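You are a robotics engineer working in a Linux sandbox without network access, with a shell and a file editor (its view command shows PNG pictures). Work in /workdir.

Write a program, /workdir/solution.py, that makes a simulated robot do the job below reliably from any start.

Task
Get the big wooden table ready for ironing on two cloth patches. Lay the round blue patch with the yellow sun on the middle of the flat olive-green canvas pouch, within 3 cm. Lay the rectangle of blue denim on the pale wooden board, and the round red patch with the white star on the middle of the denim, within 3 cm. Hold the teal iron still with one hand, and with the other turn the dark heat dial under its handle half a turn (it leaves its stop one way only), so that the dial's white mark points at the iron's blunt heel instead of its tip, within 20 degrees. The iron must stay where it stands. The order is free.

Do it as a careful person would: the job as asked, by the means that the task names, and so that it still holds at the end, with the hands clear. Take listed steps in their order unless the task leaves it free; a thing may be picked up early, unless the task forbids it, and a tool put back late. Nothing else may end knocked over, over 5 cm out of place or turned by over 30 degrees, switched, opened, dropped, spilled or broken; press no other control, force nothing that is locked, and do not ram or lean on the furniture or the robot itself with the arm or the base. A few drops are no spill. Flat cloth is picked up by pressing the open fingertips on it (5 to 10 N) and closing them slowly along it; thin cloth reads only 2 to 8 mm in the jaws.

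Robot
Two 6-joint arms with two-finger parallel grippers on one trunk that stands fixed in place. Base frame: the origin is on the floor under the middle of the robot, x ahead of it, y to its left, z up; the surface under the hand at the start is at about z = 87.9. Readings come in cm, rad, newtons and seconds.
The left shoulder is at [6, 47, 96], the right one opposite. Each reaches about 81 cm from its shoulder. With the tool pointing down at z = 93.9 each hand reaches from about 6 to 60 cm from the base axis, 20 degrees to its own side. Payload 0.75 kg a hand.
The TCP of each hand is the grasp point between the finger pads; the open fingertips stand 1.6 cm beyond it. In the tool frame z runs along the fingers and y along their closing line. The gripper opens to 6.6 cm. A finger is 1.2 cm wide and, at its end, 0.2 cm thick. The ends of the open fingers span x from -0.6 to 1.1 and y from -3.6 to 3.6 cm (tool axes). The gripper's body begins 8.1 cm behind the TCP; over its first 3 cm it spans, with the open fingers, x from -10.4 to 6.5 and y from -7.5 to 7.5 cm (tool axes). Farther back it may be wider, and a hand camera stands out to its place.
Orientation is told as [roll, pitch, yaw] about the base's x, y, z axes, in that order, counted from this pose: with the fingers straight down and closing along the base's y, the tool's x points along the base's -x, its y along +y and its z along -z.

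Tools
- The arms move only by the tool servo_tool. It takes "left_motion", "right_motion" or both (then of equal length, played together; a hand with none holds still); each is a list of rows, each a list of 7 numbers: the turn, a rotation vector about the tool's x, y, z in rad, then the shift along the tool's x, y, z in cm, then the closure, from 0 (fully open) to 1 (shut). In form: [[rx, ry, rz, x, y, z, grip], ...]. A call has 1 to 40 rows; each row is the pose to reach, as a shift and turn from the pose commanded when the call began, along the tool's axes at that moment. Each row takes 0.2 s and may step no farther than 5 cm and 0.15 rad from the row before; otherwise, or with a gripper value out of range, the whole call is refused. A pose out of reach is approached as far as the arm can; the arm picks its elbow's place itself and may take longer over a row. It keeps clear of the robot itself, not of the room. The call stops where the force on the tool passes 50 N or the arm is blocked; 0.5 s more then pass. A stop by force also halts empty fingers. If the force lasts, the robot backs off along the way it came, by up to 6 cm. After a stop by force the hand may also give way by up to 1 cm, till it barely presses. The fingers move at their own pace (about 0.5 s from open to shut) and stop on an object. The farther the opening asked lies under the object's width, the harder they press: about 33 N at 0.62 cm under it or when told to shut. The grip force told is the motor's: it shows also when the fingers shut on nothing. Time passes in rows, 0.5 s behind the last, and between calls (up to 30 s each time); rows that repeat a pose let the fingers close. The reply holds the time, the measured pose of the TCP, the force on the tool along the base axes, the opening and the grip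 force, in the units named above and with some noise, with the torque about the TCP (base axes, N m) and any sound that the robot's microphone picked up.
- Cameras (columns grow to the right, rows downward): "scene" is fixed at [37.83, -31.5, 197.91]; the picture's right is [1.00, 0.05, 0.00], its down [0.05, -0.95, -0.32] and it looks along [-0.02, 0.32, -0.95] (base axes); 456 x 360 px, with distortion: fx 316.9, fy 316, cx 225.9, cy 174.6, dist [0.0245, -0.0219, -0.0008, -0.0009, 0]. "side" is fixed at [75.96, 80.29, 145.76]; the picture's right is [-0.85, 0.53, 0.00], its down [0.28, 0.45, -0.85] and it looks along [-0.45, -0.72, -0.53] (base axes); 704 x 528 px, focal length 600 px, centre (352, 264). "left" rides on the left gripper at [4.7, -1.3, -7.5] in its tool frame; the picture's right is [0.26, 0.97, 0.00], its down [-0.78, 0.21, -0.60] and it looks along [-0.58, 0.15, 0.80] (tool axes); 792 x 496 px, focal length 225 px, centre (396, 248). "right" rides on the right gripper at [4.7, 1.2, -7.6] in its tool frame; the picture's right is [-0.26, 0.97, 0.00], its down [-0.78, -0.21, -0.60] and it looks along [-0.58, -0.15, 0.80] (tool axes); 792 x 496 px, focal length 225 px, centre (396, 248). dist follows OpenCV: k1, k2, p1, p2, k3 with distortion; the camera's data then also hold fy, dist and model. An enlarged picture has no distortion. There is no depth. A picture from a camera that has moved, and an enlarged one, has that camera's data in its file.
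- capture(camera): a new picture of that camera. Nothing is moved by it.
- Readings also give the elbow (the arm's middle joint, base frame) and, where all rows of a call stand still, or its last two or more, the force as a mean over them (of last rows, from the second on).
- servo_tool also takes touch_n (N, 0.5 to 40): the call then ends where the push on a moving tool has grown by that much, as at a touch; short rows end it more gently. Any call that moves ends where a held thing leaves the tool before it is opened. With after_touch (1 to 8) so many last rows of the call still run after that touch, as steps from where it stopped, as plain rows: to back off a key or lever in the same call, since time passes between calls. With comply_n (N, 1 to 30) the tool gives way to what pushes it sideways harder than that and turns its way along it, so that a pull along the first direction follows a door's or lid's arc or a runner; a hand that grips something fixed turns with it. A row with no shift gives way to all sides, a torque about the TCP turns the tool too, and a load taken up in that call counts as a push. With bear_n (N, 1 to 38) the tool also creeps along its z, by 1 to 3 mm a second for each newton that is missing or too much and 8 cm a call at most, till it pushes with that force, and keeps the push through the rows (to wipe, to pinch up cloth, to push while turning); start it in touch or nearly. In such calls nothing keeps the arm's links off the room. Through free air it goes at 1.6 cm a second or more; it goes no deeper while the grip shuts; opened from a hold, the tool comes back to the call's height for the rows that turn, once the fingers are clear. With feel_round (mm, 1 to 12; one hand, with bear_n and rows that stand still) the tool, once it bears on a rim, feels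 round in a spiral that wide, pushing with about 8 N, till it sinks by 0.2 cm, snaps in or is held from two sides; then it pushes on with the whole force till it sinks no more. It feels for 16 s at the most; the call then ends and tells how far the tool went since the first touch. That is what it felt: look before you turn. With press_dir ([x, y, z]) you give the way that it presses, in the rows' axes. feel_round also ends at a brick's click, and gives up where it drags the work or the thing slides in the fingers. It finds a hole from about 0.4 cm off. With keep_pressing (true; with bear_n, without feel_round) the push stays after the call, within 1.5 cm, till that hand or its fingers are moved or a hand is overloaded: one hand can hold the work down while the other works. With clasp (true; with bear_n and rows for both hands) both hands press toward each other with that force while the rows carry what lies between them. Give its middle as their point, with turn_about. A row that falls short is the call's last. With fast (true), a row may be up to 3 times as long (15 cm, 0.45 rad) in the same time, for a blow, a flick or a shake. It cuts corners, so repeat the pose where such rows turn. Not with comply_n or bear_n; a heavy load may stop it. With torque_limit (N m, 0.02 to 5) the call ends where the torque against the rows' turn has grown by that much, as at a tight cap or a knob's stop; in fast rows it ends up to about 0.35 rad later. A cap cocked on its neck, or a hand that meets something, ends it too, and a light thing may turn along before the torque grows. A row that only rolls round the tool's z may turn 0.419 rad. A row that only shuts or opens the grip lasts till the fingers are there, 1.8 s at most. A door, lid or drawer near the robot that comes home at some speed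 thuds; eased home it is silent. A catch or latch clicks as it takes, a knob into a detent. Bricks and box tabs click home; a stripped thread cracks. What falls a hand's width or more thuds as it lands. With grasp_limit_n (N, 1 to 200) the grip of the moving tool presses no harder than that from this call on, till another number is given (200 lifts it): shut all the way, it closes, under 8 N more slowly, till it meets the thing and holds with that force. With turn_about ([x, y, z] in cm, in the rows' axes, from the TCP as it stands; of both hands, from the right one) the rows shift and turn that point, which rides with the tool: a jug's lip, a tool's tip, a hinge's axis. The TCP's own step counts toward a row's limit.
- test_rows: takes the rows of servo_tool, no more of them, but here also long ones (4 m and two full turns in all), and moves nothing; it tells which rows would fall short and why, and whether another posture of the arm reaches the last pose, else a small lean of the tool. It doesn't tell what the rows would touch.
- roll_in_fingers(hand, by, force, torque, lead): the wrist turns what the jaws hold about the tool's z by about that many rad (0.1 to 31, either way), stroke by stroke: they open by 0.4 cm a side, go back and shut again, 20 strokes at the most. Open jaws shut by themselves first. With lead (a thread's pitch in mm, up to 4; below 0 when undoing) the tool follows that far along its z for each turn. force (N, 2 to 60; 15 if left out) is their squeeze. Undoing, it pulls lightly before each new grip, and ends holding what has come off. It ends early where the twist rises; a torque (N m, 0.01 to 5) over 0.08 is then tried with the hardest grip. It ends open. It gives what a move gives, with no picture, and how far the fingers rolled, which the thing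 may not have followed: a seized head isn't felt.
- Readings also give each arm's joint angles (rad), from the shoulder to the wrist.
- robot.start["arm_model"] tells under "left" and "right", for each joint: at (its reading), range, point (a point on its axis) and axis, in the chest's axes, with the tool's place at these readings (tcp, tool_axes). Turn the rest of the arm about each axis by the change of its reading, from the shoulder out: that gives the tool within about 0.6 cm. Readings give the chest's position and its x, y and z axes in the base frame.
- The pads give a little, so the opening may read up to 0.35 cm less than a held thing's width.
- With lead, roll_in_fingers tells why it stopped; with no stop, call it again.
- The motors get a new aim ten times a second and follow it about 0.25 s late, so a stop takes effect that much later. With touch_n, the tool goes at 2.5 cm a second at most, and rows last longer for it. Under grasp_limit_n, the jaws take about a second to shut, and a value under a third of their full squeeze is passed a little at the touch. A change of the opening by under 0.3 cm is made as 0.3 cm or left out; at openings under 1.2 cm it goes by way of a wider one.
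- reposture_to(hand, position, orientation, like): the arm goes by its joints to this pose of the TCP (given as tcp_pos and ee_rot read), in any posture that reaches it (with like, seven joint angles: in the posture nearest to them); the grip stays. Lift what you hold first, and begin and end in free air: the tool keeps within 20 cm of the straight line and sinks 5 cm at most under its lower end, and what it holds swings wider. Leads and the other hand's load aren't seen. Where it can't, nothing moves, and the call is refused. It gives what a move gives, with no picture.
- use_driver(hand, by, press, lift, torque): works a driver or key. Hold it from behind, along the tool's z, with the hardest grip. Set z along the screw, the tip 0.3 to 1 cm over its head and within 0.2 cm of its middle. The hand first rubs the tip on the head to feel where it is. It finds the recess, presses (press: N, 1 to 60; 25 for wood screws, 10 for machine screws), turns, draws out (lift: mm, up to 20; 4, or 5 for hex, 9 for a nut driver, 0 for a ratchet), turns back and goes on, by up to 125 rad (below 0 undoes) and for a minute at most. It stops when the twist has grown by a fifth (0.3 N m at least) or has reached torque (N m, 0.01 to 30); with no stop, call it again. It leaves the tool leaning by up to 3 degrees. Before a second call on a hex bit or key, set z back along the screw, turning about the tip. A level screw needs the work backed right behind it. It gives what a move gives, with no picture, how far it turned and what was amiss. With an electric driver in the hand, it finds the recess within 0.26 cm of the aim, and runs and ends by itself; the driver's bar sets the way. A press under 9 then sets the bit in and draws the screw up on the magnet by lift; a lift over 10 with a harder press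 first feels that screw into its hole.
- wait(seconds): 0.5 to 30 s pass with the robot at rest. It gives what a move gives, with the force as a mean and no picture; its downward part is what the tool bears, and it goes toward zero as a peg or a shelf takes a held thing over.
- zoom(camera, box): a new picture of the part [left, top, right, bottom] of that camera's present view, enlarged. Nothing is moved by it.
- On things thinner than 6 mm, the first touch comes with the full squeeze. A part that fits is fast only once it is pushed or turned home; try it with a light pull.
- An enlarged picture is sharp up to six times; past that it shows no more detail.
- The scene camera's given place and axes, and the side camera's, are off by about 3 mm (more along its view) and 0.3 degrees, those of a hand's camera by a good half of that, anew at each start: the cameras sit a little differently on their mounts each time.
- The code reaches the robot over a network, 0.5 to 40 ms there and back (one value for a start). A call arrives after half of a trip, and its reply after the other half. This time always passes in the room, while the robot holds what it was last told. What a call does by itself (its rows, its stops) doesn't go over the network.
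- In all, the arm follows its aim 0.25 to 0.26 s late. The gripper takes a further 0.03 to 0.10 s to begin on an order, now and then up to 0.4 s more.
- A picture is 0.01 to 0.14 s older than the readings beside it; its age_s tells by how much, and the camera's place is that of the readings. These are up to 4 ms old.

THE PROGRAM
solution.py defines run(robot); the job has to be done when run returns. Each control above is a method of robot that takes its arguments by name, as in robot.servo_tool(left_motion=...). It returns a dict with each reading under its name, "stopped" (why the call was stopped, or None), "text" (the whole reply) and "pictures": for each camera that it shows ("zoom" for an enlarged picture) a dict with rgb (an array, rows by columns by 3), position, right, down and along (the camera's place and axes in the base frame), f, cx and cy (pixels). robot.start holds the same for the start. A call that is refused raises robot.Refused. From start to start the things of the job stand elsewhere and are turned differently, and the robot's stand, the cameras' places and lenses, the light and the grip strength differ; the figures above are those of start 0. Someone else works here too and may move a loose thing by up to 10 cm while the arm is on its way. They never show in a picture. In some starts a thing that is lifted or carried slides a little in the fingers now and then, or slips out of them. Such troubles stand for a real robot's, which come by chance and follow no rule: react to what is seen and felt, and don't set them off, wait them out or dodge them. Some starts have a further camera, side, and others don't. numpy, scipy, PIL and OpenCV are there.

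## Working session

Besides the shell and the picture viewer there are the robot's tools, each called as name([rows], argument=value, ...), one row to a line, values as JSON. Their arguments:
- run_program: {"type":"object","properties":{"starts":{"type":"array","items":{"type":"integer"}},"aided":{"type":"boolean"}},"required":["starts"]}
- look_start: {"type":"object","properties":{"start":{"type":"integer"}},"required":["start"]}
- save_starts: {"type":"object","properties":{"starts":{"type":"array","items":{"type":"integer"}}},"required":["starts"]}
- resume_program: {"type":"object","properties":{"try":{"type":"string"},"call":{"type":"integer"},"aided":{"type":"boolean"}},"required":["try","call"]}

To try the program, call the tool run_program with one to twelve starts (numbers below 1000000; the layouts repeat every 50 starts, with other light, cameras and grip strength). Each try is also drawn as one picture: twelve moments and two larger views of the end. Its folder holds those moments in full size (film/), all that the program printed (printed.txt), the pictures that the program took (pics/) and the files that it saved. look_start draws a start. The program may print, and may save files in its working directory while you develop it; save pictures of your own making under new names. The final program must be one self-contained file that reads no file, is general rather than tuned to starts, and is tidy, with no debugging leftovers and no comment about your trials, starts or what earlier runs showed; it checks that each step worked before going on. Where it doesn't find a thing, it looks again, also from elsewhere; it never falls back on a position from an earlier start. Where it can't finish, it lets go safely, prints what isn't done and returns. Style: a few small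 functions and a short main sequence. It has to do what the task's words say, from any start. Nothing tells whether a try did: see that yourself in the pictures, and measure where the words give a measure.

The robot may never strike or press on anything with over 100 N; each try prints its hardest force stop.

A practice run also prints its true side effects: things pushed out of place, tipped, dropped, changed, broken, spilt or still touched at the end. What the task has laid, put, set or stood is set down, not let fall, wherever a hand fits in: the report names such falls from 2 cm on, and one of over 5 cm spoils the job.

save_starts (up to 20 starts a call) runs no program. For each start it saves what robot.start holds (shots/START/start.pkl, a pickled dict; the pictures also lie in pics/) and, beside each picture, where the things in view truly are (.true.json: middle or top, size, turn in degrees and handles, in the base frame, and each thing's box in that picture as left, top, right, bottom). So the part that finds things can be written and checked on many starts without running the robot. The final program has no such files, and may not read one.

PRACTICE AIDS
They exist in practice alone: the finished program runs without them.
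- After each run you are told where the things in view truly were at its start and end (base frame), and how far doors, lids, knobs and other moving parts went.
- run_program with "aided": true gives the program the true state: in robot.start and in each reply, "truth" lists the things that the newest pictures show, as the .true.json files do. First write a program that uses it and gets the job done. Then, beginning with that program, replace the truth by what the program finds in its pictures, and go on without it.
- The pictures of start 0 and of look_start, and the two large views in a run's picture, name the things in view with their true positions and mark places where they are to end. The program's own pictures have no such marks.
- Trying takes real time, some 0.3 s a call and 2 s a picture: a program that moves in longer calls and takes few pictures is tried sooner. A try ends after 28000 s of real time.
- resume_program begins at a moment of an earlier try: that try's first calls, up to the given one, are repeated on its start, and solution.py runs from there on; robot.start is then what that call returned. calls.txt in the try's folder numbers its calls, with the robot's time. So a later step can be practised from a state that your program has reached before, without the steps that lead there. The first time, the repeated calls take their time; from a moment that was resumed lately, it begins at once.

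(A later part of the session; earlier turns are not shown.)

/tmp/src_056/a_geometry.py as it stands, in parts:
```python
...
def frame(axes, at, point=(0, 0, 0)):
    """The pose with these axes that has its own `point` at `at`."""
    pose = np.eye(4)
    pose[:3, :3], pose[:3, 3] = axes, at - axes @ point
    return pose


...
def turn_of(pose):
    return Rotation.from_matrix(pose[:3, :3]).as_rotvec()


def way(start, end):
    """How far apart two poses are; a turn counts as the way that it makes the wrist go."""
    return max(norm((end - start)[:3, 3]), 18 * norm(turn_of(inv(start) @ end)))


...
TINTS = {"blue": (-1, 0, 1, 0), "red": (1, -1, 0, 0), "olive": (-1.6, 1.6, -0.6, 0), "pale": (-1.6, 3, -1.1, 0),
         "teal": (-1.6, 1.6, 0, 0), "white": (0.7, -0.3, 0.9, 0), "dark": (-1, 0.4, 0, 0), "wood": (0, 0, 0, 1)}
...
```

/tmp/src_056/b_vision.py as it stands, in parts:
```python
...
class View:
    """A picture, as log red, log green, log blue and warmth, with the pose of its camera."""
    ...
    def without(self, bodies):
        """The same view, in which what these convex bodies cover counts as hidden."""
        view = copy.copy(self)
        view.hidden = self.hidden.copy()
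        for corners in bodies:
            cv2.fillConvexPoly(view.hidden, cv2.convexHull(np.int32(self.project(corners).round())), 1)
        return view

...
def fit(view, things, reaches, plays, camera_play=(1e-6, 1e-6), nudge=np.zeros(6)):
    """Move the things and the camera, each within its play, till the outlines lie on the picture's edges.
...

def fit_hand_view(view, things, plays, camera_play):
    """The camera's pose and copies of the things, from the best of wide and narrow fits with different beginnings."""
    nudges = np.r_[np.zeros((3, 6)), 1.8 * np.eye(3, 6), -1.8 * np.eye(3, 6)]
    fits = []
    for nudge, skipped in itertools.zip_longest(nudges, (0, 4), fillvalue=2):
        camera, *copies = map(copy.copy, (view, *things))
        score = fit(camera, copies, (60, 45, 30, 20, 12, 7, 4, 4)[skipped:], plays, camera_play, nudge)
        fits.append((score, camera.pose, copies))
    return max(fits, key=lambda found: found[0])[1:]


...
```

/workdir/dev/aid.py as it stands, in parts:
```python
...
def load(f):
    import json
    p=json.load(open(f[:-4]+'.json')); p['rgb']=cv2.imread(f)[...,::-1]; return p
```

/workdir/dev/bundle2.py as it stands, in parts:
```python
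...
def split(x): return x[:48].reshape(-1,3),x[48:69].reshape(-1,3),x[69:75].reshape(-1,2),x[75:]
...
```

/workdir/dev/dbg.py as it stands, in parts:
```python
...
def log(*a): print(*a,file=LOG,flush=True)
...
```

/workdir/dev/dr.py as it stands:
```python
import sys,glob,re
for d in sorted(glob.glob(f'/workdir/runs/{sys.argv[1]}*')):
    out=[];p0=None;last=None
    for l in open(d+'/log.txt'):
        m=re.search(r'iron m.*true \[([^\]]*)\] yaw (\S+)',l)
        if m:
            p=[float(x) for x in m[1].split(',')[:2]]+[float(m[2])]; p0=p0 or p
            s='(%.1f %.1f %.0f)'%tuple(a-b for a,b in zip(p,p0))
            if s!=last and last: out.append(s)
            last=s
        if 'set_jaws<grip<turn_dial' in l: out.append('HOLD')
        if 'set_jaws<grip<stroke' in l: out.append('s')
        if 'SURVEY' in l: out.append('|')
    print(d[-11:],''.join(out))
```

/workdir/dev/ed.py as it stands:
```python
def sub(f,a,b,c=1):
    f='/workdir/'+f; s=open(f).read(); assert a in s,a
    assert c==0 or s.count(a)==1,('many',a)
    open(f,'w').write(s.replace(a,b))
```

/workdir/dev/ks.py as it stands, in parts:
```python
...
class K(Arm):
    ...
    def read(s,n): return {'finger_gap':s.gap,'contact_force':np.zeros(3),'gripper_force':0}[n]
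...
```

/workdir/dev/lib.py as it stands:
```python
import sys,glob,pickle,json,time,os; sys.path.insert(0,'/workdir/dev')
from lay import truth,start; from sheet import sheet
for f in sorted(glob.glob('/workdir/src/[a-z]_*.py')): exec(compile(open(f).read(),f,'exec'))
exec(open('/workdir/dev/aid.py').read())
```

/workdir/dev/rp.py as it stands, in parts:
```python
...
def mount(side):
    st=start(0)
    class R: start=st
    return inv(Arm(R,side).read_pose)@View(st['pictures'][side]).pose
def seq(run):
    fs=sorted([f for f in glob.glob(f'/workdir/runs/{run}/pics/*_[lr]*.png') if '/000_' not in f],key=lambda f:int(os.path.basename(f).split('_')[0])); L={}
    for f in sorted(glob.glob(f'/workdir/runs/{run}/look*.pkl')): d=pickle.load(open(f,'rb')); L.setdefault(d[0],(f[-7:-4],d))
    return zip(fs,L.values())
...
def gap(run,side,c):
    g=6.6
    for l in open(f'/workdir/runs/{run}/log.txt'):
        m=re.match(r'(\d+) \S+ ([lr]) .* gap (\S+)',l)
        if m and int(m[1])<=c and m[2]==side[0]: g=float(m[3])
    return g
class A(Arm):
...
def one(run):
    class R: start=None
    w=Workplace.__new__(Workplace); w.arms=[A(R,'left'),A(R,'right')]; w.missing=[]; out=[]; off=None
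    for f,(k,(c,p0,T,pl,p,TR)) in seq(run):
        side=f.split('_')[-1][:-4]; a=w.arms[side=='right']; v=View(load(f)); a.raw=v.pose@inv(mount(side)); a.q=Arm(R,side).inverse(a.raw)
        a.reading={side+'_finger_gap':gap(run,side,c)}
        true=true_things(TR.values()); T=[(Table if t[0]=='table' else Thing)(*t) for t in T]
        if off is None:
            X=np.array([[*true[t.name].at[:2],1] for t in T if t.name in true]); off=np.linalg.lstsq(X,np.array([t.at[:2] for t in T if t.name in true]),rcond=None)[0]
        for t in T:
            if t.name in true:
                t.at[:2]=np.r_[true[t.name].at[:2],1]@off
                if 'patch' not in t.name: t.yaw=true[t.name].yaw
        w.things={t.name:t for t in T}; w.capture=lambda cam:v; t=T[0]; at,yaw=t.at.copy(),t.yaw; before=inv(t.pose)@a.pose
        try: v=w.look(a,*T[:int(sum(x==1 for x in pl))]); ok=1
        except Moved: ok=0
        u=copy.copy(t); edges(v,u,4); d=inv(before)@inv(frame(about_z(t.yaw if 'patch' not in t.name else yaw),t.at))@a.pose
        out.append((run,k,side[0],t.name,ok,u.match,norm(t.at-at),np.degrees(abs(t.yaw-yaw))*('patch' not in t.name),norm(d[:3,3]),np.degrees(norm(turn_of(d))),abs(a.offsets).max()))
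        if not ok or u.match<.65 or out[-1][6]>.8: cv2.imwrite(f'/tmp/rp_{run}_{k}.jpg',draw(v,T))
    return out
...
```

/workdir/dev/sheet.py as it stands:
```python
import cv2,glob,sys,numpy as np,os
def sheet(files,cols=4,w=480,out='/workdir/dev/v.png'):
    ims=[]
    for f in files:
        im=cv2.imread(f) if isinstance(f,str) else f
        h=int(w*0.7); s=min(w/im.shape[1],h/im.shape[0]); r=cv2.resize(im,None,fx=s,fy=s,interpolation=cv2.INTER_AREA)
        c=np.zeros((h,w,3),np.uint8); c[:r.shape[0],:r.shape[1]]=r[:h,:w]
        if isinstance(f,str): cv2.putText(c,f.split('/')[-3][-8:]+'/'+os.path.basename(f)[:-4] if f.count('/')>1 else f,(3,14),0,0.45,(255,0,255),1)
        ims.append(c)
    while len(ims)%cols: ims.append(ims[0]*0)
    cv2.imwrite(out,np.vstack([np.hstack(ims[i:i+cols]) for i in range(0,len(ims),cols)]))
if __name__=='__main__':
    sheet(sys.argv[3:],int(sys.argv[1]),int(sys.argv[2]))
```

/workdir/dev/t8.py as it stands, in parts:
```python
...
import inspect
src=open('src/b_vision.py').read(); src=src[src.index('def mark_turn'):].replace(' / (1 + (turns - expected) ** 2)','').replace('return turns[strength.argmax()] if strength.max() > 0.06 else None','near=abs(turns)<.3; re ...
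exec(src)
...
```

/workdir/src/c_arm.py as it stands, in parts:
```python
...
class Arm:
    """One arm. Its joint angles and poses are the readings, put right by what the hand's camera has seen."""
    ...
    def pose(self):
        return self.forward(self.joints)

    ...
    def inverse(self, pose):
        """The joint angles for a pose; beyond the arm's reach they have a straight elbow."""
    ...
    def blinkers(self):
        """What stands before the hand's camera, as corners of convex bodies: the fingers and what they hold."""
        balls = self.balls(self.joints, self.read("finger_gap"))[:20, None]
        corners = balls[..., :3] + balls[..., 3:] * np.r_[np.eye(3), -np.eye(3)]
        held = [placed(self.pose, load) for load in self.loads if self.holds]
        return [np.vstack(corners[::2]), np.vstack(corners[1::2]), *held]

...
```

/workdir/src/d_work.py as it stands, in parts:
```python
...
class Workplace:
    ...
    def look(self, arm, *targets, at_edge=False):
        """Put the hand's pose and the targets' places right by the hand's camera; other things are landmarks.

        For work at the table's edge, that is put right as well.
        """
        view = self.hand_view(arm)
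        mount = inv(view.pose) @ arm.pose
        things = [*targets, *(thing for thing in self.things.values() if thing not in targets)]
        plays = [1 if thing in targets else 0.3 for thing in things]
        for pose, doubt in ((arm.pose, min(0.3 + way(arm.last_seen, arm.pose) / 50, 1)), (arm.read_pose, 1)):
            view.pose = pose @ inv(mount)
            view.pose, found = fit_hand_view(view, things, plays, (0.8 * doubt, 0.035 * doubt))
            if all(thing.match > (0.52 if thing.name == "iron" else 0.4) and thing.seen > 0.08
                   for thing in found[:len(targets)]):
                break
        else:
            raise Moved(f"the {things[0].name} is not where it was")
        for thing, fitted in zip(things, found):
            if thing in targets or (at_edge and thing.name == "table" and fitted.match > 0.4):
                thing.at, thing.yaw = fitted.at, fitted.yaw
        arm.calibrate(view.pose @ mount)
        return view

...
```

```bash
cd /workdir/dev; cat > t24.py <<'EOF'
# collect far looks (after a long way) of logged runs
from rp import *
def far(run):
    class R: start=None
    out=[]; last={}
    txt=open(f'/workdir/runs/{run}/log.txt').read().split('\n')
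    for f,(k,(c,p0,T,pl,p,TR)) in seq(run):
        side=f.split('_')[-1][:-4]; i=next(i for i,l in enumerate(txt) if l.startswith(f'  look {int(k)} '))
        bad=txt[i+1].startswith('  look') and 'not where' in txt[i+2]; second=txt[i+1].startswith(f'  look {int(k)+1} ') and not bad
        w=way(last[side],p0) if side in last else 99
        if not bad: last[side]=p
        if w>14 or bad or second:
            pj=json.load(open(f[:-4]+'.json')); raw=frame(np.array([pj["right"],pj["down"],pj["along"]]).T,np.array(pj['position']))
            out.append(dict(run=run,k=k,f=f,side=side,gap=gap(run,side,c),p0=p0,p=p,raw=raw,T=T,pl=pl,w=w,bad=bad,second=second,TR=TR))
    return out
if __name__=='__main__':
    runs=[os.path.basename(r) for n in('059','060','057','055') for r in sorted(glob.glob(f'/workdir/runs/{n}_start*')) if os.path.isdir(r)]
    O=sum(Pool(2).map(far,runs,1),[]); pickle.dump(O,open('far.pkl','wb'))
    print(len(O),sum(o['bad'] for o in O),sum(o['second'] for o in O))
    for name,sel in(('first',[o for o in O if o['w']==99 and not o['bad']]),('far',[o for o in O if o['w']<99 and not o['bad']])):
        for ref in('raw','p0'):
            E=np.array([np.r_[(o['p']-o[ref])[:3,3],np.degrees(turn_of(o['p']@inv(o[ref])))] for o in sel]); print(name,ref,len(sel),'mean',E.mean(0),'sd',E.std(0),'max',abs(E).max(0))
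    print([(o['run'],o['k'],o['T'][0][0]) for o in O if o['second']])
EOF
OMP_NUM_THREADS=1 python3 t24.py
```

```text
381 14 0
first raw 80 mean [ 0.1  -0.07  0.12  0.49  0.57 -0.41] sd [0.57 0.74 0.66 1.79 1.86 2.08] max [2.03 2.1  1.9  5.05 5.95 5.78]
first p0 80 mean [ 0.09 -0.07  0.11  0.48  0.58 -0.41] sd [0.56 0.73 0.66 1.8  1.85 2.08] max [2.   2.06 1.93 5.05 6.03 5.84]
far raw 287 mean [-0.11 -0.2   0.21  0.15  0.72 -0.92] sd [0.61 0.78 0.55 2.07 1.74 2.21] max [1.82 2.71 1.7  5.5  5.67 8.24]
far p0 287 mean [-0.06  0.01  0.03 -0.23  0.3  -0.1 ] sd [0.36 0.3  0.31 0.75 0.76 0.67] max [1.15 1.15 1.16 2.89 3.64 2.4 ]
[]
```

```bash
cd /workdir/dev; cat > t25.py <<'EOF'
from rp import *
O=pickle.load(open('far.pkl','rb'))
R8=(60,45,30,20,12,7,4,4)
def starts(kind):
    n=np.r_[np.zeros((3,6)),1.8*np.eye(3,6),-1.8*np.eye(3,6)]
    if kind=='old': return list(itertools.zip_longest(n,(0,4),fillvalue=2))
    if kind=='rnd': return [(x,0) for x in 1.5*np.random.default_rng(0).normal(size=(24,6))]
    if kind=='axes': return [(x,0) for x in 2.5*np.r_[np.eye(6),-np.eye(6)]]
def one(arg):
    i,seed=arg; o=O[i]
    class R: start=None
    a=A(R,o['side']); v=View(load(o['f'])); a.raw=v.pose@inv(mount(o['side'])); a.q=Arm(R,o['side']).inverse(a.raw); a.reading={o['side']+'_finger_gap':o['gap']}
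    v=v.without(a.blinkers()); T=[(Table if t[0]=='table' else Thing)(*t) for t in o['T']]
    if not o['bad']:
        e=np.random.default_rng(seed*1000+i).normal(size=6)*np.repeat((0.7,0.035),3)*1.5
        v.pose=frame(Rotation.from_rotvec(e[3:]).as_matrix()@o['p'][:3,:3],o['p'][:3,3]+e[:3])
    res={}
    for kind in('old','rnd','axes'):
        res[kind]=[]
        for n,sk in starts(kind):
            cam,*C=map(copy.copy,(v,*T)); s=fit(cam,C,R8[sk:],o['pl'],(0.8,0.035),n)
            res[kind].append((s,C[0].match,norm((cam.pose-o['p'])[:3,3]),np.degrees(norm(turn_of(cam.pose@inv(o['p'])))),norm((cam.pose-v.pose)[:3,3]),norm(C[0].at-T[0].at)))
    return i,res
if __name__=='__main__':
    t0=time.time(); args=[(i,s) for i,o in enumerate(O) for s in range(1 if o['bad'] else 2) if o['bad'] or o['w']==99]
    X=Pool(2).map(one,args,1); pickle.dump(X,open('far_res.pkl','wb')); print(len(X),time.time()-t0)
EOF
OMP_NUM_THREADS=1 python3 t25.py
cat > t26.py <<'EOF'
import pickle,numpy as np,collections
O=pickle.load(open('far.pkl','rb')); X=pickle.load(open('far_res.pkl','rb'))
for kinds in(('old',),('rnd',),('axes',),('old','rnd'),('old','axes'),('old','rnd','axes')):
    c=collections.Counter(); bad=[]
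    for i,res in X:
        o=O[i]; n=o['T'][0][0]; b=max(sum((res[k] for k in kinds),[])); ok=b[1]>(.52 if n=='iron' else .4)
        if o['bad']: bad.append(f"{n[:3]}{int(ok)}")
        else: c[n[:4],'fail' if not ok else 'wrong' if b[2]>1.2 or b[3]>3 else 'ok']+=1
    print(kinds,sorted(c.items()),*bad)
EOF
python3 t26.py
```

```text
174 347.38043570518494
('old',) [(('blue', 'fail'), 1), (('blue', 'ok'), 29), (('blue', 'wrong'), 4), (('deni', 'ok'), 7), (('deni', 'wrong'), 1), (('iron', 'fail'), 1), (('iron', 'ok'), 91), (('iron', 'wrong'), 2), (('tabl', 'ok'), 24)] den0 blu0 blu0 den0 iro0 iro0 iro0 iro0 iro0 iro0 iro0 den0 den0 blu0
('rnd',) [(('blue', 'ok'), 32), (('blue', 'wrong'), 2), (('deni', 'ok'), 8), (('iron', 'ok'), 92), (('iron', 'wrong'), 2), (('tabl', 'ok'), 24)] den0 blu0 blu0 den0 iro1 iro1 iro1 iro1 iro1 iro1 iro1 den0 den0 blu0
('axes',) [(('blue', 'ok'), 32), (('blue', 'wrong'), 2), (('deni', 'ok'), 8), (('iron', 'ok'), 94), (('tabl', 'ok'), 24)] den0 blu0 blu0 den0 iro1 iro1 iro1 iro1 iro1 iro1 iro1 den0 den0 blu0
('old', 'rnd') [(('blue', 'ok'), 31), (('blue', 'wrong'), 3), (('deni', 'ok'), 8), (('iron', 'ok'), 92), (('iron', 'wrong'), 2), (('tabl', 'ok'), 24)] den0 blu0 blu0 den0 iro1 iro1 iro1 iro1 iro1 iro1 iro1 den0 den0 blu0
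('old', 'axes') [(('blue', 'ok'), 31), (('blue', 'wrong'), 3), (('deni', 'ok'), 8), (('iron', 'ok'), 92), (('iron', 'wrong'), 2), (('tabl', 'ok'), 24)] den0 blu0 blu0 den0 iro1 iro1 iro1 iro1 iro1 iro1 iro1 den0 den0 blu0
('old', 'rnd', 'axes') [(('blue', 'ok'), 31), (('blue', 'wrong'), 3), (('deni', 'ok'), 8), (('iron', 'ok'), 92), (('iron', 'wrong'), 2), (('tabl', 'ok'), 24)] den0 blu0 blu0 den0 iro1 iro1 iro1 iro1 iro1 iro1 iro1 den0 den0 blu0
```

```bash
cd /workdir; python3 - <<'EOF'
import sys; sys.path.insert(0,'dev')
from ed import sub
sub('src/b_vision.py','''def fit_hand_view(view, things, plays, camera_play):
    """The camera's pose and copies of the things, from the best of wide and narrow fits with different beginnings."""
    nudges = np.r_[np.zeros((3, 6)), 1.8 * np.eye(3, 6), -1.8 * np.eye(3, 6)]
    fits = []
    for nudge, skipped in itertools.zip_longest(nudges, (0, 4), fillvalue=2):
        camera, *copies = map(copy.copy, (view, *things))
        score = fit(camera, copies, (60, 45, 30, 20, 12, 7, 4, 4)[skipped:], plays, camera_play, nudge)
''','''def fit_hand_view(view, things, plays, doubt):
    """The camera's pose and copies of the things, from the best of wide and narrow fits with different beginnings.

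    The doubt, up to 1, tells how far off the camera's pose may be.
    """
    beginnings = [(np.zeros(6), skipped) for skipped in (0, 2, 4)]
    beginnings += [(size * axis, 2) for size in (1.8, -1.8) for axis in np.eye(3, 6)]
    if doubt == 1:
        beginnings += [(size * axis, 0) for size in (2.5, -2.5) for axis in np.eye(6)]
    fits = []
    for nudge, skipped in beginnings:
        camera, *copies = map(copy.copy, (view, *things))
        score = fit(camera, copies, (60, 45, 30, 20, 12, 7, 4, 4)[skipped:], plays, (0.8 * doubt, 0.035 * doubt), nudge)
''')
sub('src/d_work.py','plays, (0.8 * doubt, 0.035 * doubt))','plays, doubt)')
EOF
dev/mk m6; dev/sm 060 | cut -c1-250
```

```text
1342 solution.py
== 060_start105
6 16.5 21.1 23.1 0 ? 
138 16.8 21.1 23.1 184  
189 0.7 21.1 23.1 184  PUT blu [ 0.5 -0. ] [2.7 3.6 1.1] 1.21
239 0.7 0.5 19.6 184  PUT den [0.4 0.2] [4.3 6.8 3.9] 1.2
287 0.7 0.5 0.4 184  PUT red [ 0.3 -0.1] [2.1 3.6 0.8] 1.21
== 060_start110
5 16.6 16.0 13.6 0 ? 
122 16.6 16.0 13.6 180  
174 0.5 16.0 13.6 180  PUT blu [0.3 0.2] [2.5 3.6 1. ] 1.2
222 0.5 0.4 17.7 180  PUT den [0.3 0.2] [2.1 4.3 1.3] 1.2
275 0.5 0.5 0.5 180  PUT red [0.6 0.2] [2.  3.6 0.7] 1.21
== 060_start59
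6 16.6 20.4 32.9 0 ? 
111 16.6 20.4 32.9 188  
161 2.0 20.4 32.9 188  PUT blu [-2.2 -0.3] [2.4 3.6 1. ] 1.21
217 2.0 0.4 30.0 188  PUT den [-0.1 -0.3] [4.4 6.9 4. ] 1.21
265 2.0 0.4 0.6 188  PUT red [ 0.5 -0.4] [1.5 3.6 0.5] 1.2
== 060_start61
6 16.8 17.0 14.4 0 ? 
28 SETBACK the iron is not where it was
37 16.8 17.0 14.4 0 ? 
56 SETBACK the iron is not where it was
65 16.8 17.0 14.4 0 ? 
86 SETBACK the iron is not where it was
95 16.8 17.0 14.4 0 ? 
114 SETBACK the iron is not where it was
123 16.8 17.0 14.4 0 ? 
147 SETBACK the iron is not where it was
156 16.8 17.0 14.4 0 ? 
178 SETBACK the iron is not where it was
187 16.8 17.0 14.4 0 ? 
206 SETBACK the iron is not where it was
215 16.8 17.0 14.4 0 ? 
270 0.9 17.0 14.4 0 ? PUT blu [ 0.8 -0. ] [2.8 3.6 1.2] 1.19
318 0.9 0.6 19.6 0 ? PUT den [ 0.4 -0.4] [3.  5.5 2.4] 1.21
367 0.9 0.6 0.5 0 ? PUT red [ 0.3 -0.4] [1.6 3.6 0.5] 1.2
== 060_start66
5 22.7 20.1 12.1 0 ? 
121 22.7 20.1 12.1 180  
170 0.2 20.1 12.1 180  PUT blu [-0.2 -0. ] [2.4 3.6 1. ] 1.21
221 0.2 0.5 16.9 180  PUT den [-0.1 -0.4] [4.3 6.9 3.9] 1.21
273 0.2 0.5 0.4 180  PUT red [ 0.3 -0.2] [2.6 3.6 1.1] 1.21
== 060_start67
5 15.7 15.9 12.6 0 ? 
124 15.7 15.9 12.6 180  
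178 0.6 15.9 12.6 180  PUT blu [ 0.3 -0.3] [2.6 3.6 1.1] 1.21
223 0.6 0.6 20.1 180  PUT den [0.6 0.2] [3.  5.5 2.4] 1.2
274 0.6 0.6 1.2 180  PUT red [1.1 0.2] [1.8 3.6 0.6] 1.21
== 060_start69
6 15.1 15.2 14.6 0 ? 
214 15.1 15.2 14.6 182  
266 1.2 15.2 14.6 182  PUT blu [1. 0.] [2.7 3.6 1.1] 1.2
314 1.2 0.8 20.2 182  PUT den [ 0.5 -0.6] [1.9 4.3 1.1] 1.2
363 1.2 0.9 0.5 182  PUT red [ 0.5 -0.2] [2.  3.6 0.8] 1.2
== 060_start70
6 14.4 16.9 12.9 0 ? 
126 14.4 16.8 12.9 184  
194 0.5 16.8 12.9 184  PUT blu [0.4 0.2] [2.7 3.6 1.1] 1.21
243 0.5 0.6 14.1 184  PUT den [ 0.3 -0.5] [4.4 6.9 4. ] 1.21
310 0.5 0.6 0.4 184  PUT red [ 0.5 -0.2] [2.  3.6 0.7] 1.21
== 060_start72
6 17.2 16.2 12.0 0 ? 
131 17.2 16.2 12.0 184  
182 0.7 16.2 12.1 184  PUT blu [0.8 0.1] [2.4 3.6 0.9] 1.21
232 0.7 0.9 19.8 184  PUT den [ 0.2 -0.9] [4.2 6.8 3.9] 1.21
284 0.7 1.0 0.9 184  PUT red [1.  0.1] [1.9 3.6 0.7] 1.21
== 060_start74
7 21.7 24.7 23.6 0 ? 
125 21.7 24.7 23.6 182  
175 0.4 24.7 23.6 182  PUT blu [0.3 0.1] [2.2 3.6 0.9] 1.2
188 SETBACK the denim is not where it was
194 0.4 29.3 31.9 182  
250 0.4 0.7 20.4 182  PUT den [ 0.6 -0.2] [3.  5.5 2.4] 1.2
303 0.4 0.7 0.4 182  PUT red [ 0.2 -0.5] [1.7 3.6 0.6] 1.21
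== 060_start77
6 17.7 14.7 21.9 0 ? 
163 17.7 14.7 21.9 182  
212 0.9 14.7 21.9 182  PUT blu [0.8 0.1] [2.4 3.6 1. ] 1.21
226 SETBACK the denim is not where it was
232 0.9 15.2 28.0 182  
304 0.9 1.0 21.1 182  PUT den [0.9 0. ] [3.  5.5 2.6] 1.2
362 0.9 1.0 0.6 182  PUT red [ 0.6 -0.2] [2.  3.6 0.7] 1.21
== 060_start79
6 18.9 21.3 24.9 0 ? 
150 18.9 21.4 24.9 180  
202 0.3 21.4 24.9 180  PUT blu [ 0.3 -0.2] [2.4 3.6 0.9] 1.2
256 0.3 1.0 20.6 180  PUT den [1.  0.3] [4.4 6.9 4. ] 1.21
314 0.3 1.0 0.8 180  PUT red [ 0.6 -0.6] [1.8 3.6 0.6] 1.2
```

```bash
cd /workdir; grep -E "MARK" runs/060_start69/log.txt | awk '{printf "%s/%s/%s  ", $3,$5,$7}'; echo; grep -E "MARK" runs/060_start79/log.txt | awk '{printf "%s/%s/%s  ", $3,$5,$7}'; echo;  grep -E "MARK" runs/060_start77/log.txt | awk '{printf "%s/%s/%s  ", $3,$5,$7}'; echo; python3 dev/dr.py 060; W=190 dev/lg 060_start59 143 158
```

```text
0/0/0.0  2/0/0.0  16/17/15.0  14/16/15.0  28/29/29.9  30/28/29.9  48/45/45.0  44/48/45.0  62/59/58.8  62/62/58.8  70/77/71.7  72/70/71.7  90/87/90.2  90/90/90.2  106/105/104.0  104/106/104.0  116/119/117.0  118/116/117.0  134/133/131.2  134/134/131.2  150/149/146.2  150/150/146.2  164/165/161.1  164/164/161.1  180/179/180.3  182/180/180.2  
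0/0/0.0  2/0/0.0  32/35/32.6  32/32/32.6  62/65/62.1  62/62/62.1  90/94/90.2  94/90/90.1  122/127/122.9  126/122/122.9  None/158/154.9  158/158/154.9  160/179/179.9  178/160/179.9  None/198/200.4  None/198/200.4  180/180/179.5  180/180/179.7  
0/0/0.0  -4/0/0.0  22/18/22.9  24/22/22.9  44/46/45.6  42/44/45.6  68/65/67.8  66/68/67.8  90/88/90.5  90/90/90.3  112/112/112.3  116/112/112.3  136/138/135.3  138/136/135.3  None/160/157.5  162/160/157.5  None/182/180.5  182/182/180.3  
60_start105 |HOLD(0.0 -0.1 0)s(0.0 0.0 0)ss(0.0 -0.1 0)sss(0.1 -0.1 0)||||
60_start110 |HOLD(0.0 0.0 -1)s(0.2 -0.2 -1)sss(0.4 -0.4 -1)ss(0.3 -0.3 -1)||||
060_start59 |HOLD(0.0 -0.1 -1)s(0.1 -0.2 -1)s(0.0 -0.1 -1)s(-0.1 -0.1 -1)ss||||
060_start61 |HOLD(0.0 0.2 -1)|HOLD(-0.1 0.3 -2)|HOLD(-0.2 0.5 -3)|HOLD(-0.2 0.6 -3)|HOLD(-0.2 0.7 -3)|HOLD(-0.3 0.8 -4)|HOLD(-0.3 0.9 -4)||||
060_start66 |HOLD(-0.1 -0.1 1)s(-0.2 -0.2 1)ssss(-0.2 -0.3 1)s||||
060_start67 |HOLD(-0.1 -0.1 -1)s(0.0 -0.2 -1)ss(0.1 -0.3 -1)s(0.0 -0.3 0)ss||||
060_start69 |HOLD(-0.1 0.0 0)s(-0.1 -0.1 0)s(-0.1 -0.1 -1)s(-0.2 -0.2 -1)s(-0.1 -0.1 -1)s(-0.1 0.0 -2)s(-0.1 0.0 -3)s(0.0 0.2 -4)s(0.0 0.2 -5)s(0.0 0.2 -4)s(0.1 0.3 -5)ss(0.2 0.4 -5)||||
060_start70 |HOLDs(-0.1 0.0 0)ssss(0.0 -0.1 0)s||||
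060_start72 |HOLDs(-0.1 0.0 -1)ss(0.0 0.0 -1)s(0.1 -0.1 -1)s(0.0 -0.1 -1)s(0.2 -0.2 -1)||||
060_start74 |HOLD(0.0 0.0 1)s(0.1 0.0 1)s(0.1 -0.1 0)s(0.2 -0.1 0)sss|||||
060_start77 |HOLD(-0.2 0.0 -1)ss(-0.3 0.0 -1)s(-0.3 0.0 -2)s(-0.2 -0.1 -2)s(-0.2 0.0 -2)s(-0.3 0.0 -2)ss(-0.4 0.1 -2)|||||
060_start79 |HOLD(0.0 0.1 -1)ss(-0.1 0.2 -1)s(-0.2 0.3 0)s(-0.4 0.4 0)s(-0.4 0.5 0)s(-0.5 0.5 0)s(-0.4 0.5 0)s(-0.5 0.5 0)||||
171 332.5 r travel 6 [-1.8 -0.1 0.8 0.8] [40.0,-38.19,96.13] gap 1.53 0.0  err [ 0. 0.1 -0.5] [ 11 14 -1 -18 0 22]
 look 60 [-0.4 0.2 0.5] [-0. 0.6 0.6] denim m0.99 s0.85 at [ 39.4 -37.9] 44 d0.2 true [39.8,-38.4,87.8] yaw 134.0 |tab 0.9 0.5 |iro 0.5 0.2 |boa 0.9 0.5 |red 0.7 1.0
173 334.8 r glide 6 [ 0.2 -0.2 4.5 0.8] [40.26,-38.46,91.69] gap 1.53 0.1  err [0. 0.2 0.1] [ 2 -2 0 5 -3 -5]
174 335.7 r glide 2 [0.3 0.2 0.1 0.8] [40.17,-38.8,91.46] gap 1.53 0.1  err [-0. -0.2 -0.2] [-4 4 1 -1 0 1]
175 336.6 r glide 2 [-0.3 -0.4 -1.5 0.8] [40.12,-38.7,91.43] gap 1.53 0.0  err [-0.1 -0. -0.2] [ 0 4 1 -1 1 0]
 look 61 [-0.1 -0.1 -0.1] [ 0. -0. 0.3] denim m1.00 s0.76 at [ 39.5 -37.9] 44 d0.1 true [39.8,-38.4,87.8] yaw 134.0 |tab 0.9 0.4 |iro 0.6 0.2 |boa 1.0 0.5 |red 0.7 1.0
177 338.3 r glide 3 [-0.3 0.1 2.9 0.8] [40.45,-38.4,90.14] gap 1.53 0.0  err [0.1 0.1 0.4] [ 1 -8 -5 0 4 3]
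178 339.2 r glide 2 [0.1 0.2 0.4 0.8] [40.34,-38.39,89.61] gap 1.53 0.1  err [ 0. 0.1 -0.1] [ 1 2 0 0 -2 -3]
179 341.7 r touch_down 10 [ 0. -0. -0. 0.8] [40.37,-38.39,89.53] gap 1.5 0.0 
 look 62 [-0. -0. -0.1] [0.1 0.1 0. ] denim m0.99 s0.74 at [ 39.6 -37.9] 44 d0.1 true [39.8,-38.4,87.8] yaw 134.0 |tab 0.9 0.4 |iro 0.8 0.1 |boa 1.0 0.4 |red 0.7 1.0
181 343.8 r glide 5 [-2.2 1.2 -0.1 0.8] [39.08,-36.99,89.52] gap 1.5 0.1  err [ 0.4 -0.3 -0.1] [-11 8 -9 -2 0 -2]
 look 63 [-0. -0.1 0.1] [-0.1 -0.1 0.1] denim m1.00 s0.74 at [ 38.2 -36.6] 44 d0.1 true [38.5,-37.0,87.8] yaw 133.0 |tab 0.9 0.4 |boa 0.9 0.4 |red 0.7 1.0
183 345.9 r glide 5 [-2.1 1.3 -0.1 0.8] [37.35,-35.18,89.52] gap 1.5 0.1  err [ 0. -0. -0.] [ 0 3 -3 0 4 1]
 look 64 [ 0.1 -0. 0. ] [ 0.2 0.1 -0.3] denim m1.00 s0.74 at [ 36.5 -34.9] 44 d0.1 true [36.7,-35.2,87.8] yaw 133.0 |tab 0.9 0.4 |boa 0.9 0.3 |red 0.7 1.0
185 348.8 r glide 9 [-5.1 3. -0.3 0.8] [33.14,-30.86,89.51] gap 1.5 0.1  err [-0. 0.1 -0.1] [ 4 1 1 -2 -4 7]
 look 65 [-0.1 -0.1 0.1] [ 0.1 -0.1 -0.1] denim m0.99 s0.74 at [ 32.1 -30.6] 44 d0.0 true [32.5,-30.9,87.8] yaw 133.0 |tab 0.7 0.5 |boa 0.9 0.3 |red 0.7 0.9
```

```bash
cd /workdir; W=200 dev/lg 060_start59 134 157 | cut -c1-200; ls runs/060_start59 | head -30 | tr '\n' ' '; ls runs/060_start59/film
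```

```text
154 291.4 l glide 2 [-0.4 0.8 0.4 0. ] [49.7,31.69,95.39] gap 6.57 0.1  err [-0. -0.1 0. ] [-3 0 -1 1 2 -7]
155 299.9 l glide 40 [ 4. -1.8 -0.8 0. ] [47.18,35.12,93.12] gap 6.57 0.1 
156 301.4 l glide 5 [0.3 0. 0.1 0. ] [47.0,35.12,92.99] gap 6.57 0.2  err [ 0. -0. 0.] [ 0 3 -8 -4 12 2]
157 303.9 l glide 10 [-0.1 0.1 -5.1 0. ] [45.22,34.78,97.49] gap 6.57 0.0  err [-0.1 0. -0.2] [ 0 -1 9 0 -9 6]
158 304.7 l set_jaws 1 [0. 0. 0. 0.] [45.21,34.74,97.53] gap 6.57 0.2 
159 305.4 r set_jaws 1 [-0. -0. 0. 0.] [20.73,-65.5,115.35] gap 6.6 0.1  err [-0.4 0.5 -0.6] [ 60 8 14 -42 -3 44]
SURVEY 2.0 20.4 32.9 188 PUT blu [-2.2 -0.3] [2.4 3.6 1. ] 1.21
169 321.8 r set_jaws 1 [-0. -0. 0. 0.8] [20.61,-65.51,115.33] gap 1.53 0.1 
170 330.8 r travel 40 [ 8.2 31.7 17.9 0.8] [40.13,-39.95,97.06] gap 1.53 0.0 
171 332.5 r travel 6 [-1.8 -0.1 0.8 0.8] [40.0,-38.19,96.13] gap 1.53 0.0  err [ 0. 0.1 -0.5] [ 11 14 -1 -18 0 22]
 look 60 [-0.4 0.2 0.5] [-0. 0.6 0.6] denim m0.99 s0.85 at [ 39.4 -37.9] 44 d0.2 true [39.8,-38.4,87.8] yaw 134.0 |tab 0.9 0.5 |iro 0.5 0.2 |boa 0.9 0.5 |red 0.7 1.0
173 334.8 r glide 6 [ 0.2 -0.2 4.5 0.8] [40.26,-38.46,91.69] gap 1.53 0.1  err [0. 0.2 0.1] [ 2 -2 0 5 -3 -5]
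174 335.7 r glide 2 [0.3 0.2 0.1 0.8] [40.17,-38.8,91.46] gap 1.53 0.1  err [-0. -0.2 -0.2] [-4 4 1 -1 0 1]
175 336.6 r glide 2 [-0.3 -0.4 -1.5 0.8] [40.12,-38.7,91.43] gap 1.53 0.0  err [-0.1 -0. -0.2] [ 0 4 1 -1 1 0]
 look 61 [-0.1 -0.1 -0.1] [ 0. -0. 0.3] denim m1.00 s0.76 at [ 39.5 -37.9] 44 d0.1 true [39.8,-38.4,87.8] yaw 134.0 |tab 0.9 0.4 |iro 0.6 0.2 |boa 1.0 0.5 |red 0.7 1.0
177 338.3 r glide 3 [-0.3 0.1 2.9 0.8] [40.45,-38.4,90.14] gap 1.53 0.0  err [0.1 0.1 0.4] [ 1 -8 -5 0 4 3]
178 339.2 r glide 2 [0.1 0.2 0.4 0.8] [40.34,-38.39,89.61] gap 1.53 0.1  err [ 0. 0.1 -0.1] [ 1 2 0 0 -2 -3]
179 341.7 r touch_down 10 [ 0. -0. -0. 0.8] [40.37,-38.39,89.53] gap 1.5 0.0 
 look 62 [-0. -0. -0.1] [0.1 0.1 0. ] denim m0.99 s0.74 at [ 39.6 -37.9] 44 d0.1 true [39.8,-38.4,87.8] yaw 134.0 |tab 0.9 0.4 |iro 0.8 0.1 |boa 1.0 0.4 |red 0.7 1.0
181 343.8 r glide 5 [-2.2 1.2 -0.1 0.8] [39.08,-36.99,89.52] gap 1.5 0.1  err [ 0.4 -0.3 -0.1] [-11 8 -9 -2 0 -2]
 look 63 [-0. -0.1 0.1] [-0.1 -0.1 0.1] denim m1.00 s0.74 at [ 38.2 -36.6] 44 d0.1 true [38.5,-37.0,87.8] yaw 133.0 |tab 0.9 0.4 |boa 0.9 0.4 |red 0.7 1.0
183 345.9 r glide 5 [-2.1 1.3 -0.1 0.8] [37.35,-35.18,89.52] gap 1.5 0.1  err [ 0. -0. -0.] [ 0 3 -3 0 4 1]
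 look 64 [ 0.1 -0. 0. ] [ 0.2 0.1 -0.3] denim m1.00 s0.74 at [ 36.5 -34.9] 44 d0.1 true [36.7,-35.2,87.8] yaw 133.0 |tab 0.9 0.4 |boa 0.9 0.3 |red 0.7 1.0
185 348.8 r glide 9 [-5.1 3. -0.3 0.8] [33.14,-30.86,89.51] gap 1.5 0.1  err [-0. 0.1 -0.1] [ 4 1 1 -2 -4 7]
calls.txt film film.png fit007.jpg fit008.jpg fit009.jpg fit010.jpg fit011.jpg fit012.jpg fit013.jpg fit015.jpg fit017.jpg fit019.jpg fit021.jpg fit023.jpg fit025.jpg fit027.jpg fit029.jpg fit031.jpg fit033.jpg fit035.jpg fit043.jpg fit044.jpg fit045.jpg fit046.jpg fit047.jpg fit048.jpg fit049.jpg fit050.jpg fit051.jpg 00_0s.png
01_18s.png
02_66s.png
03_92s.png
04_115s.png
05_145s.png
06_183s.png
07_233s.png
08_300s.png
09_372s.png
10_443s.png
11_516s.png
```

```bash
cd /workdir; grep -n MARK runs/060_start79/log.txt | tail -8; 
```

```text
139:   MARK 34 None exp 158 true 154.9
143:   MARK 36 158 exp 158 true 154.9
158:   MARK 38 160 exp 179 true 179.9
162:   MARK 40 178 exp 160 true 179.9
175:   MARK 42 None exp 198 true 200.4
179:   MARK 44 None exp 198 true 200.4
192:   MARK 46 180 exp 180 true 179.5
198:   MARK 48 180 exp 180 true 179.7
```

```bash
cd /workdir; W=200 dev/lg 060_start59 108 134 | cut -c1-200; cd runs/060_start79; python3 /workdir/dev/sheet.py 4 330 mark034.jpg mark036.jpg mark038.jpg mark040.jpg mark042.jpg mark044.jpg mark046.jpg mark048.jpg
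```

```text
128 243.3 l glide 5 [-1.5 -2.1 -0.1 0.8] [35.66,35.52,89.52] gap 1.47 0.1  err [ 0.6 0.2 -0. ] [ 8 8 -9 10 -6 0]
 look 46 [ 0. -0. -0.] [-0.1 0.1 -0. ] blue patch m0.90 s0.65 at [35.2 35.9] 7 d0.1 true [35.1,35.2,87.8] yaw -37.0 |tab 0.9 0.4 |pou 1.0 0.3 |den 0.9 1.0 |red 0.9 1.0
130 245.8 l glide 5 [-1.4 -2.1 -0.1 0.8] [33.31,34.46,89.52] gap 1.47 0.0  err [-0. -0.1 -0. ] [-2 -1 2 0 -4 -2]
 look 47 [ 0. -0. 0.] [ 0.1 0.1 -0.1] blue patch m0.89 s0.64 at [32.9 34.8] 7 d0.0 true [32.8,34.1,87.8] yaw -37.0 |tab 0.9 0.5 |pou 1.0 0.2 |den 0.9 1.0 |red 1.0 1.0
132 248.6 l glide 8 [-2.9 -4.4 -0.2 0.8] [28.43,32.28,89.52] gap 1.47 0.1  err [ 0. -0.1 0. ] [-2 0 0 0 -2 -2]
 look 48 [-0.2 0. 0. ] [-0.4 -0.3 -0. ] blue patch m0.95 s0.53 at [28. 32.6] 7 d0.0 true [27.9,31.9,87.8] yaw -37.0 |tab 0.9 0.7 |iro 0.6 0.1 |pou 0.9 0.2 |den 1.0 0.7 |red 1.0 1.0
134 250.3 l glide 2 [-0.2 -0.4 -0. 0.8] [28.12,32.14,89.52] gap 1.47 0.1  err [ 0. -0. 0.] [ 0 1 -1 0 0 -2]
 look 49 [-0. -0. -0.] [ 0. -0. -0.] blue patch m0.93 s0.52 at [27.6 32.5] 8 d0.1 true [27.6,31.8,87.8] yaw -37.0 |tab 0.9 0.7 |iro 0.7 0.1 |pou 0.9 0.2 |den 1.0 0.7 |red 1.0 1.0
136 252.6 l lift_off 5 [-0.2 0.9 -6.8 0.8] [28.16,31.64,95.47] gap 1.53 0.0  err [-0.6 0. -0.3] [-9 -8 13 -6 4 -6]
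 look 50 [ 0.2 -0.1 0.1] [-0.1 0.6 0. ] blue patch m0.90 s0.62 at [27.3 32.4] 8 d0.3 true [27.3,31.7,87.8] yaw -36.0 |tab 0.7 0.6 |iro 0.8 0.1 |pou 1.0 0.6 |den 0.9 0.7 |red 0.9 1.0
138 255.2 l set_jaws 1 [-0. 0. 0. 0.] [28.16,31.64,95.47] gap 6.57 0.1 
139 264.0 l travel 40 [-2. -7.9 0.9 0. ] [20.52,30.61,93.6] gap 6.57 0.1 
140 267.5 l travel 15 [-1.2 0.2 -2.1 0. ] [19.56,29.01,94.82] gap 6.57 0.0  err [0.1 0.1 0.1] [-2 13 -4 4 19 -2]
 look 51 [-0.7 -0.2 -0.3] [-1.2 0.7 -0.4] blue patch m0.95 s1.00 at [27.2 32.6] 8 d0.2 true [27.3,31.7,87.8] yaw -36.0 |tab 0.9 0.7 |iro 0.6 0.9 |pou 1.0 1.0 |boa 0.8 0.7 |den 1.0 0.9 |red 0.9 1.0
142 270.4 l glide 9 [ 0.6 -4.2 5.8 0. ] [22.03,29.79,88.36] gap 6.57 0.1  err [ 0.1 -0.3 0.2] [ 4 -1 -7 4 1 -1]
143 271.3 l glide 2 [ 0.4 -0.3 -0. 0. ] [21.91,30.15,88.11] gap 6.57 0.1  err [ 0. 0.1 -0.1] [ 0 0 4 3 -3 -3]
 look 52 [-0.1 0. -0.1] [-0. 0.5 -0.3] blue patch m1.00 s1.00 at [27.4 32.6] 8 d0.2 true [27.3,31.7,87.8] yaw -36.0 |tab 0.9 0.6 |iro 0.7 0.7 |pou 0.6 0.7 |boa 0.8 0.6 |den 0.8 0.4 |red 0.7 1.0
145 273.6 l glide 6 [-0.3 2.9 3.2 0. ] [25.9,31.37,88.33] gap 6.57 0.1  err [-0. 0.1 -0. ] [-2 2 1 0 3 1]
146 275.3 l glide 6 [-0.5 3.8 -2.5 0. ] [25.95,31.39,92.51] gap 6.57 0.0  err [-0. 0. -0.1] [ 0 -3 4 2 -6 -2]
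147 277.8 l set_jaws 8 [-0. 0. -0. 0.8] [26.02,31.41,92.65] gap 1.38 0.1 
148 278.7 l set_jaws 1 [ 0. -0. 0. 1.] [26.04,31.42,92.65] gap 0.18 33.0 
149 280.2 l glide 5 [-0.1 4.3 -2.7 1. ] [26.04,31.45,97.53] gap 0.18 32.5  err [-0. -0. -0.2] [-2 5 3 3 -2 -8]
150 284.5 l glide 18 [-6.2 11.7 21. 1. ] [50.41,32.89,96.77] gap 0.18 32.8  err [-0.3 -0.3 -0.6] [ -4 2 3 -28 -9 13]
 look 53 [ 0.5 0.2 -0.8] [-0.3 1.1 -0.4] pouch m0.92 s0.45 at [51.5 32.5] 89 d1.8 true [53.4,33.3,88.7] yaw 91.0 
152 286.5 l glide 4 [-0.4 -2.5 -0.5 1. ] [49.28,31.85,95.42] gap 0.18 33.1  err [0.1 0.1 0.1] [ 5 -1 0 4 -6 3]
153 290.5 l set_jaws 12 [0. 0. 0. 0.] [49.28,31.85,95.41] gap 6.57 0.0 
154 291.4 l glide 2 [-0.4 0.8 0.4 0. ] [49.7,31.69,95.39] gap 6.57 0.1  err [-0. -0.1 0. ] [-3 0 -1 1 2 -7]
```

View /workdir/dev/v.png

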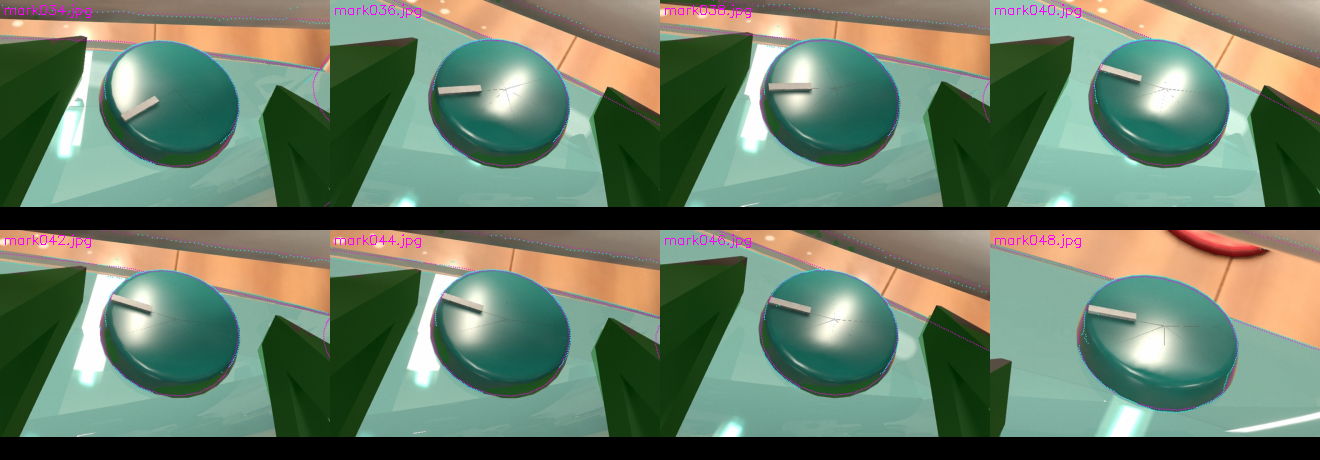

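```bash
cd /workdir; grep "pouch m" runs/05[579]_*/log.txt runs/060_*/log.txt | grep look | awk '{for(i=1;i<=NF;i++) if($i ~ /^d[0-9]/) print $i}' | sort | uniq -c | tr '\n' ' '; echo; for n in board denim; do grep -h -A1 -E "put_by_faces" runs/05[579]_*/log.txt runs/060_*/log.txt | grep "look.* $n m" | awk '{for(i=1;i<=NF;i++) if($i ~ /^d[0-9]/) print $i}' | sort | uniq -c | tr '\n' ' '; echo; done; grep "look.*pouch m" runs/057_start9/log.txt | cut -c1-150; python3 dev/sheet.py 2 660 runs/060_start59/fit053.jpg runs/057_start9/$(grep "look.*pouch m" runs/057_start9/log.txt | awk '{printf "fit%03d.jpg", $2}')
```

```text
      5 d0.1       7 d0.2       9 d0.3       1 d0.4       1 d0.5       1 d0.6       1 d0.9       1 d1.1       1 d1.7       1 d1.8 


  look 31 [ 0.3  0.4 -0.7] [-0.9  1.5 -0.7] pouch m0.90 s0.46 at [52.3 32.3] 89 d1.7 true [53.4, 33.3, 88.7] yaw 91.0 tilt 0 
```

View /workdir/dev/v.png

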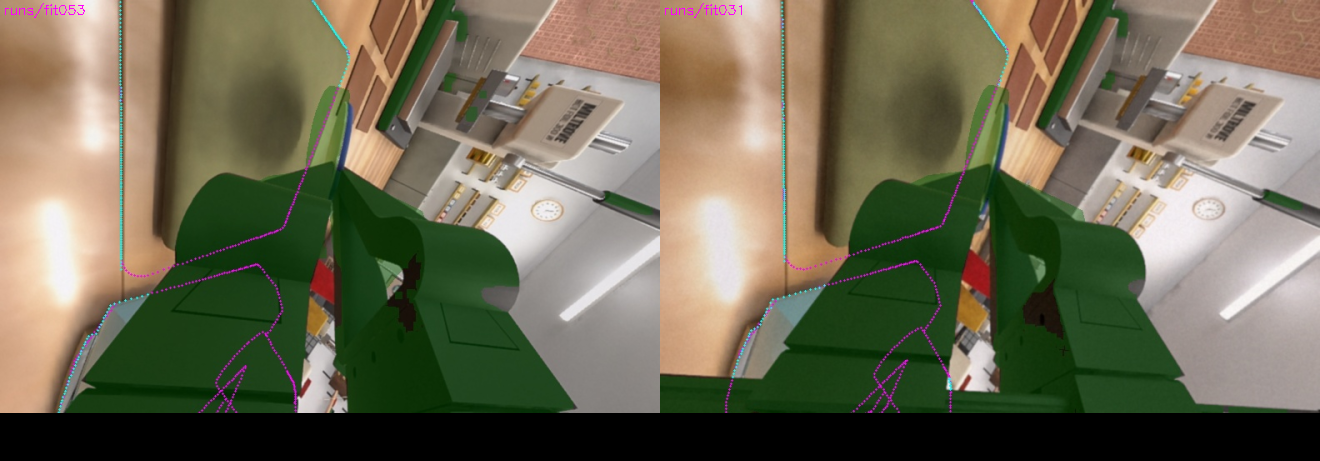

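```bash
cd /workdir/dev; cat > t27.py <<'EOF'
from rp import *
O=[o for o in pickle.load(open('far.pkl','rb')) if o['T'][0][0]=='pouch']
R8=(60,45,30,20,12,7,4,4)
def prep(o):
    class R: start=None
    a=A(R,o['side']); v=View(load(o['f'])); a.raw=v.pose@inv(mount(o['side'])); a.q=Arm(R,o['side']).inverse(a.raw); a.reading={o['side']+'_finger_gap':o['gap']}
    v=v.without(a.blinkers()); v.pose=o['p0']; return v,[(Table if t[0]=='table' else Thing)(*t) for t in o['T']]
if __name__=='__main__':
  for o in O:
    if o['run'] not in('060_start59','057_start9'): continue
    v,T=prep(o); d=min(.3+o['w']/50,1); print(o['run'],d)
    for n,sk in itertools.zip_longest(np.r_[np.zeros((3,6)),1.8*np.eye(3,6),-1.8*np.eye(3,6)],(0,4),fillvalue=2):
        cam,*C=map(copy.copy,(v,*T)); s=fit(cam,C,R8[sk:],o['pl'],(0.8*d,0.035*d),n); print(sk,round(s),round(C[0].match,2),(cam.pose-v.pose)[:3,3].round(1),(C[0].at-T[0].at).round(1))
    print((v.channels[150,130:250:3]@np.array(TINTS['olive'])).round(2))
EOF
OMP_NUM_THREADS=1 python3 t27.py
```

```text
060_start59 0.905554543058021
0 77 0.92 [ 0.1  0.2 -0.1] [-0.  -0.4  0. ]
4 48 0.78 [ 0.  -0.3 -0.1] [-0.1  0.2  0. ]
2 77 0.92 [ 0.1  0.2 -0.1] [-0.  -0.4  0. ]
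2 91 0.93 [ 0.6 -0.3 -0.7] [-1.3 -1.5  0. ]
2 77 0.92 [ 0.1  0.2 -0.1] [-0.  -0.4  0. ]
2 77 0.92 [ 0.1  0.2 -0.1] [-0.  -0.4  0. ]
2 77 0.92 [ 0.1  0.2 -0.1] [-0.  -0.4  0. ]
2 77 0.92 [ 0.1  0.2 -0.1] [-0.  -0.4  0. ]
2 78 0.92 [ 0.1  0.2 -0.1] [-0.  -0.4  0. ]
[-3.38 -3.38 -3.38 -3.38 -3.36 -3.11 -3.17 -3.32 -3.34 -3.32 -3.32 -3.32 -3.31 -3.31 -3.3  -3.29 -3.27 -3.24 -3.21 -3.14 -2.99 -2.85 -2.74 -2.71 -2.62 -2.6  -2.65 -2.66 -2.69 -2.74 -2.77 -2.77 -2.79
 -2.8  -2.81 -2.82 -2.81 -2.82 -2.82 -2.82]
057_start9 0.9060615809405956
0 72 0.93 [0.  0.2 0.1] [-0.  -0.3  0. ]
4 42 0.74 [ 0.   0.2 -0. ] [-0.  -0.1  0. ]
2 72 0.93 [0.  0.2 0.1] [-0.  -0.3  0. ]
2 88 0.92 [ 0.4 -0.4 -0.8] [-1.3 -1.6  0. ]
2 72 0.93 [0.  0.2 0.1] [-0.  -0.3  0. ]
2 73 0.94 [0.  0.2 0.1] [-0.  -0.3  0. ]
2 72 0.94 [0.  0.2 0.1] [-0.  -0.3  0. ]
2 72 0.93 [0.  0.2 0.1] [-0.  -0.3  0. ]
2 73 0.94 [0.  0.2 0.1] [-0.  -0.3  0. ]
[-3.38 -3.38 -3.36 -3.35 -3.35 -3.33 -3.11 -3.17 -3.32 -3.32 -3.31 -3.31 -3.28 -3.29 -3.26 -3.28 -3.29 -3.25 -3.24 -3.17 -3.11 -2.97 -2.83 -2.72 -2.63 -2.62 -2.61 -2.65 -2.67 -2.69 -2.72 -2.76 -2.78
 -2.76 -2.75 -2.73 -2.74 -2.77 -2.77 -2.76]
```

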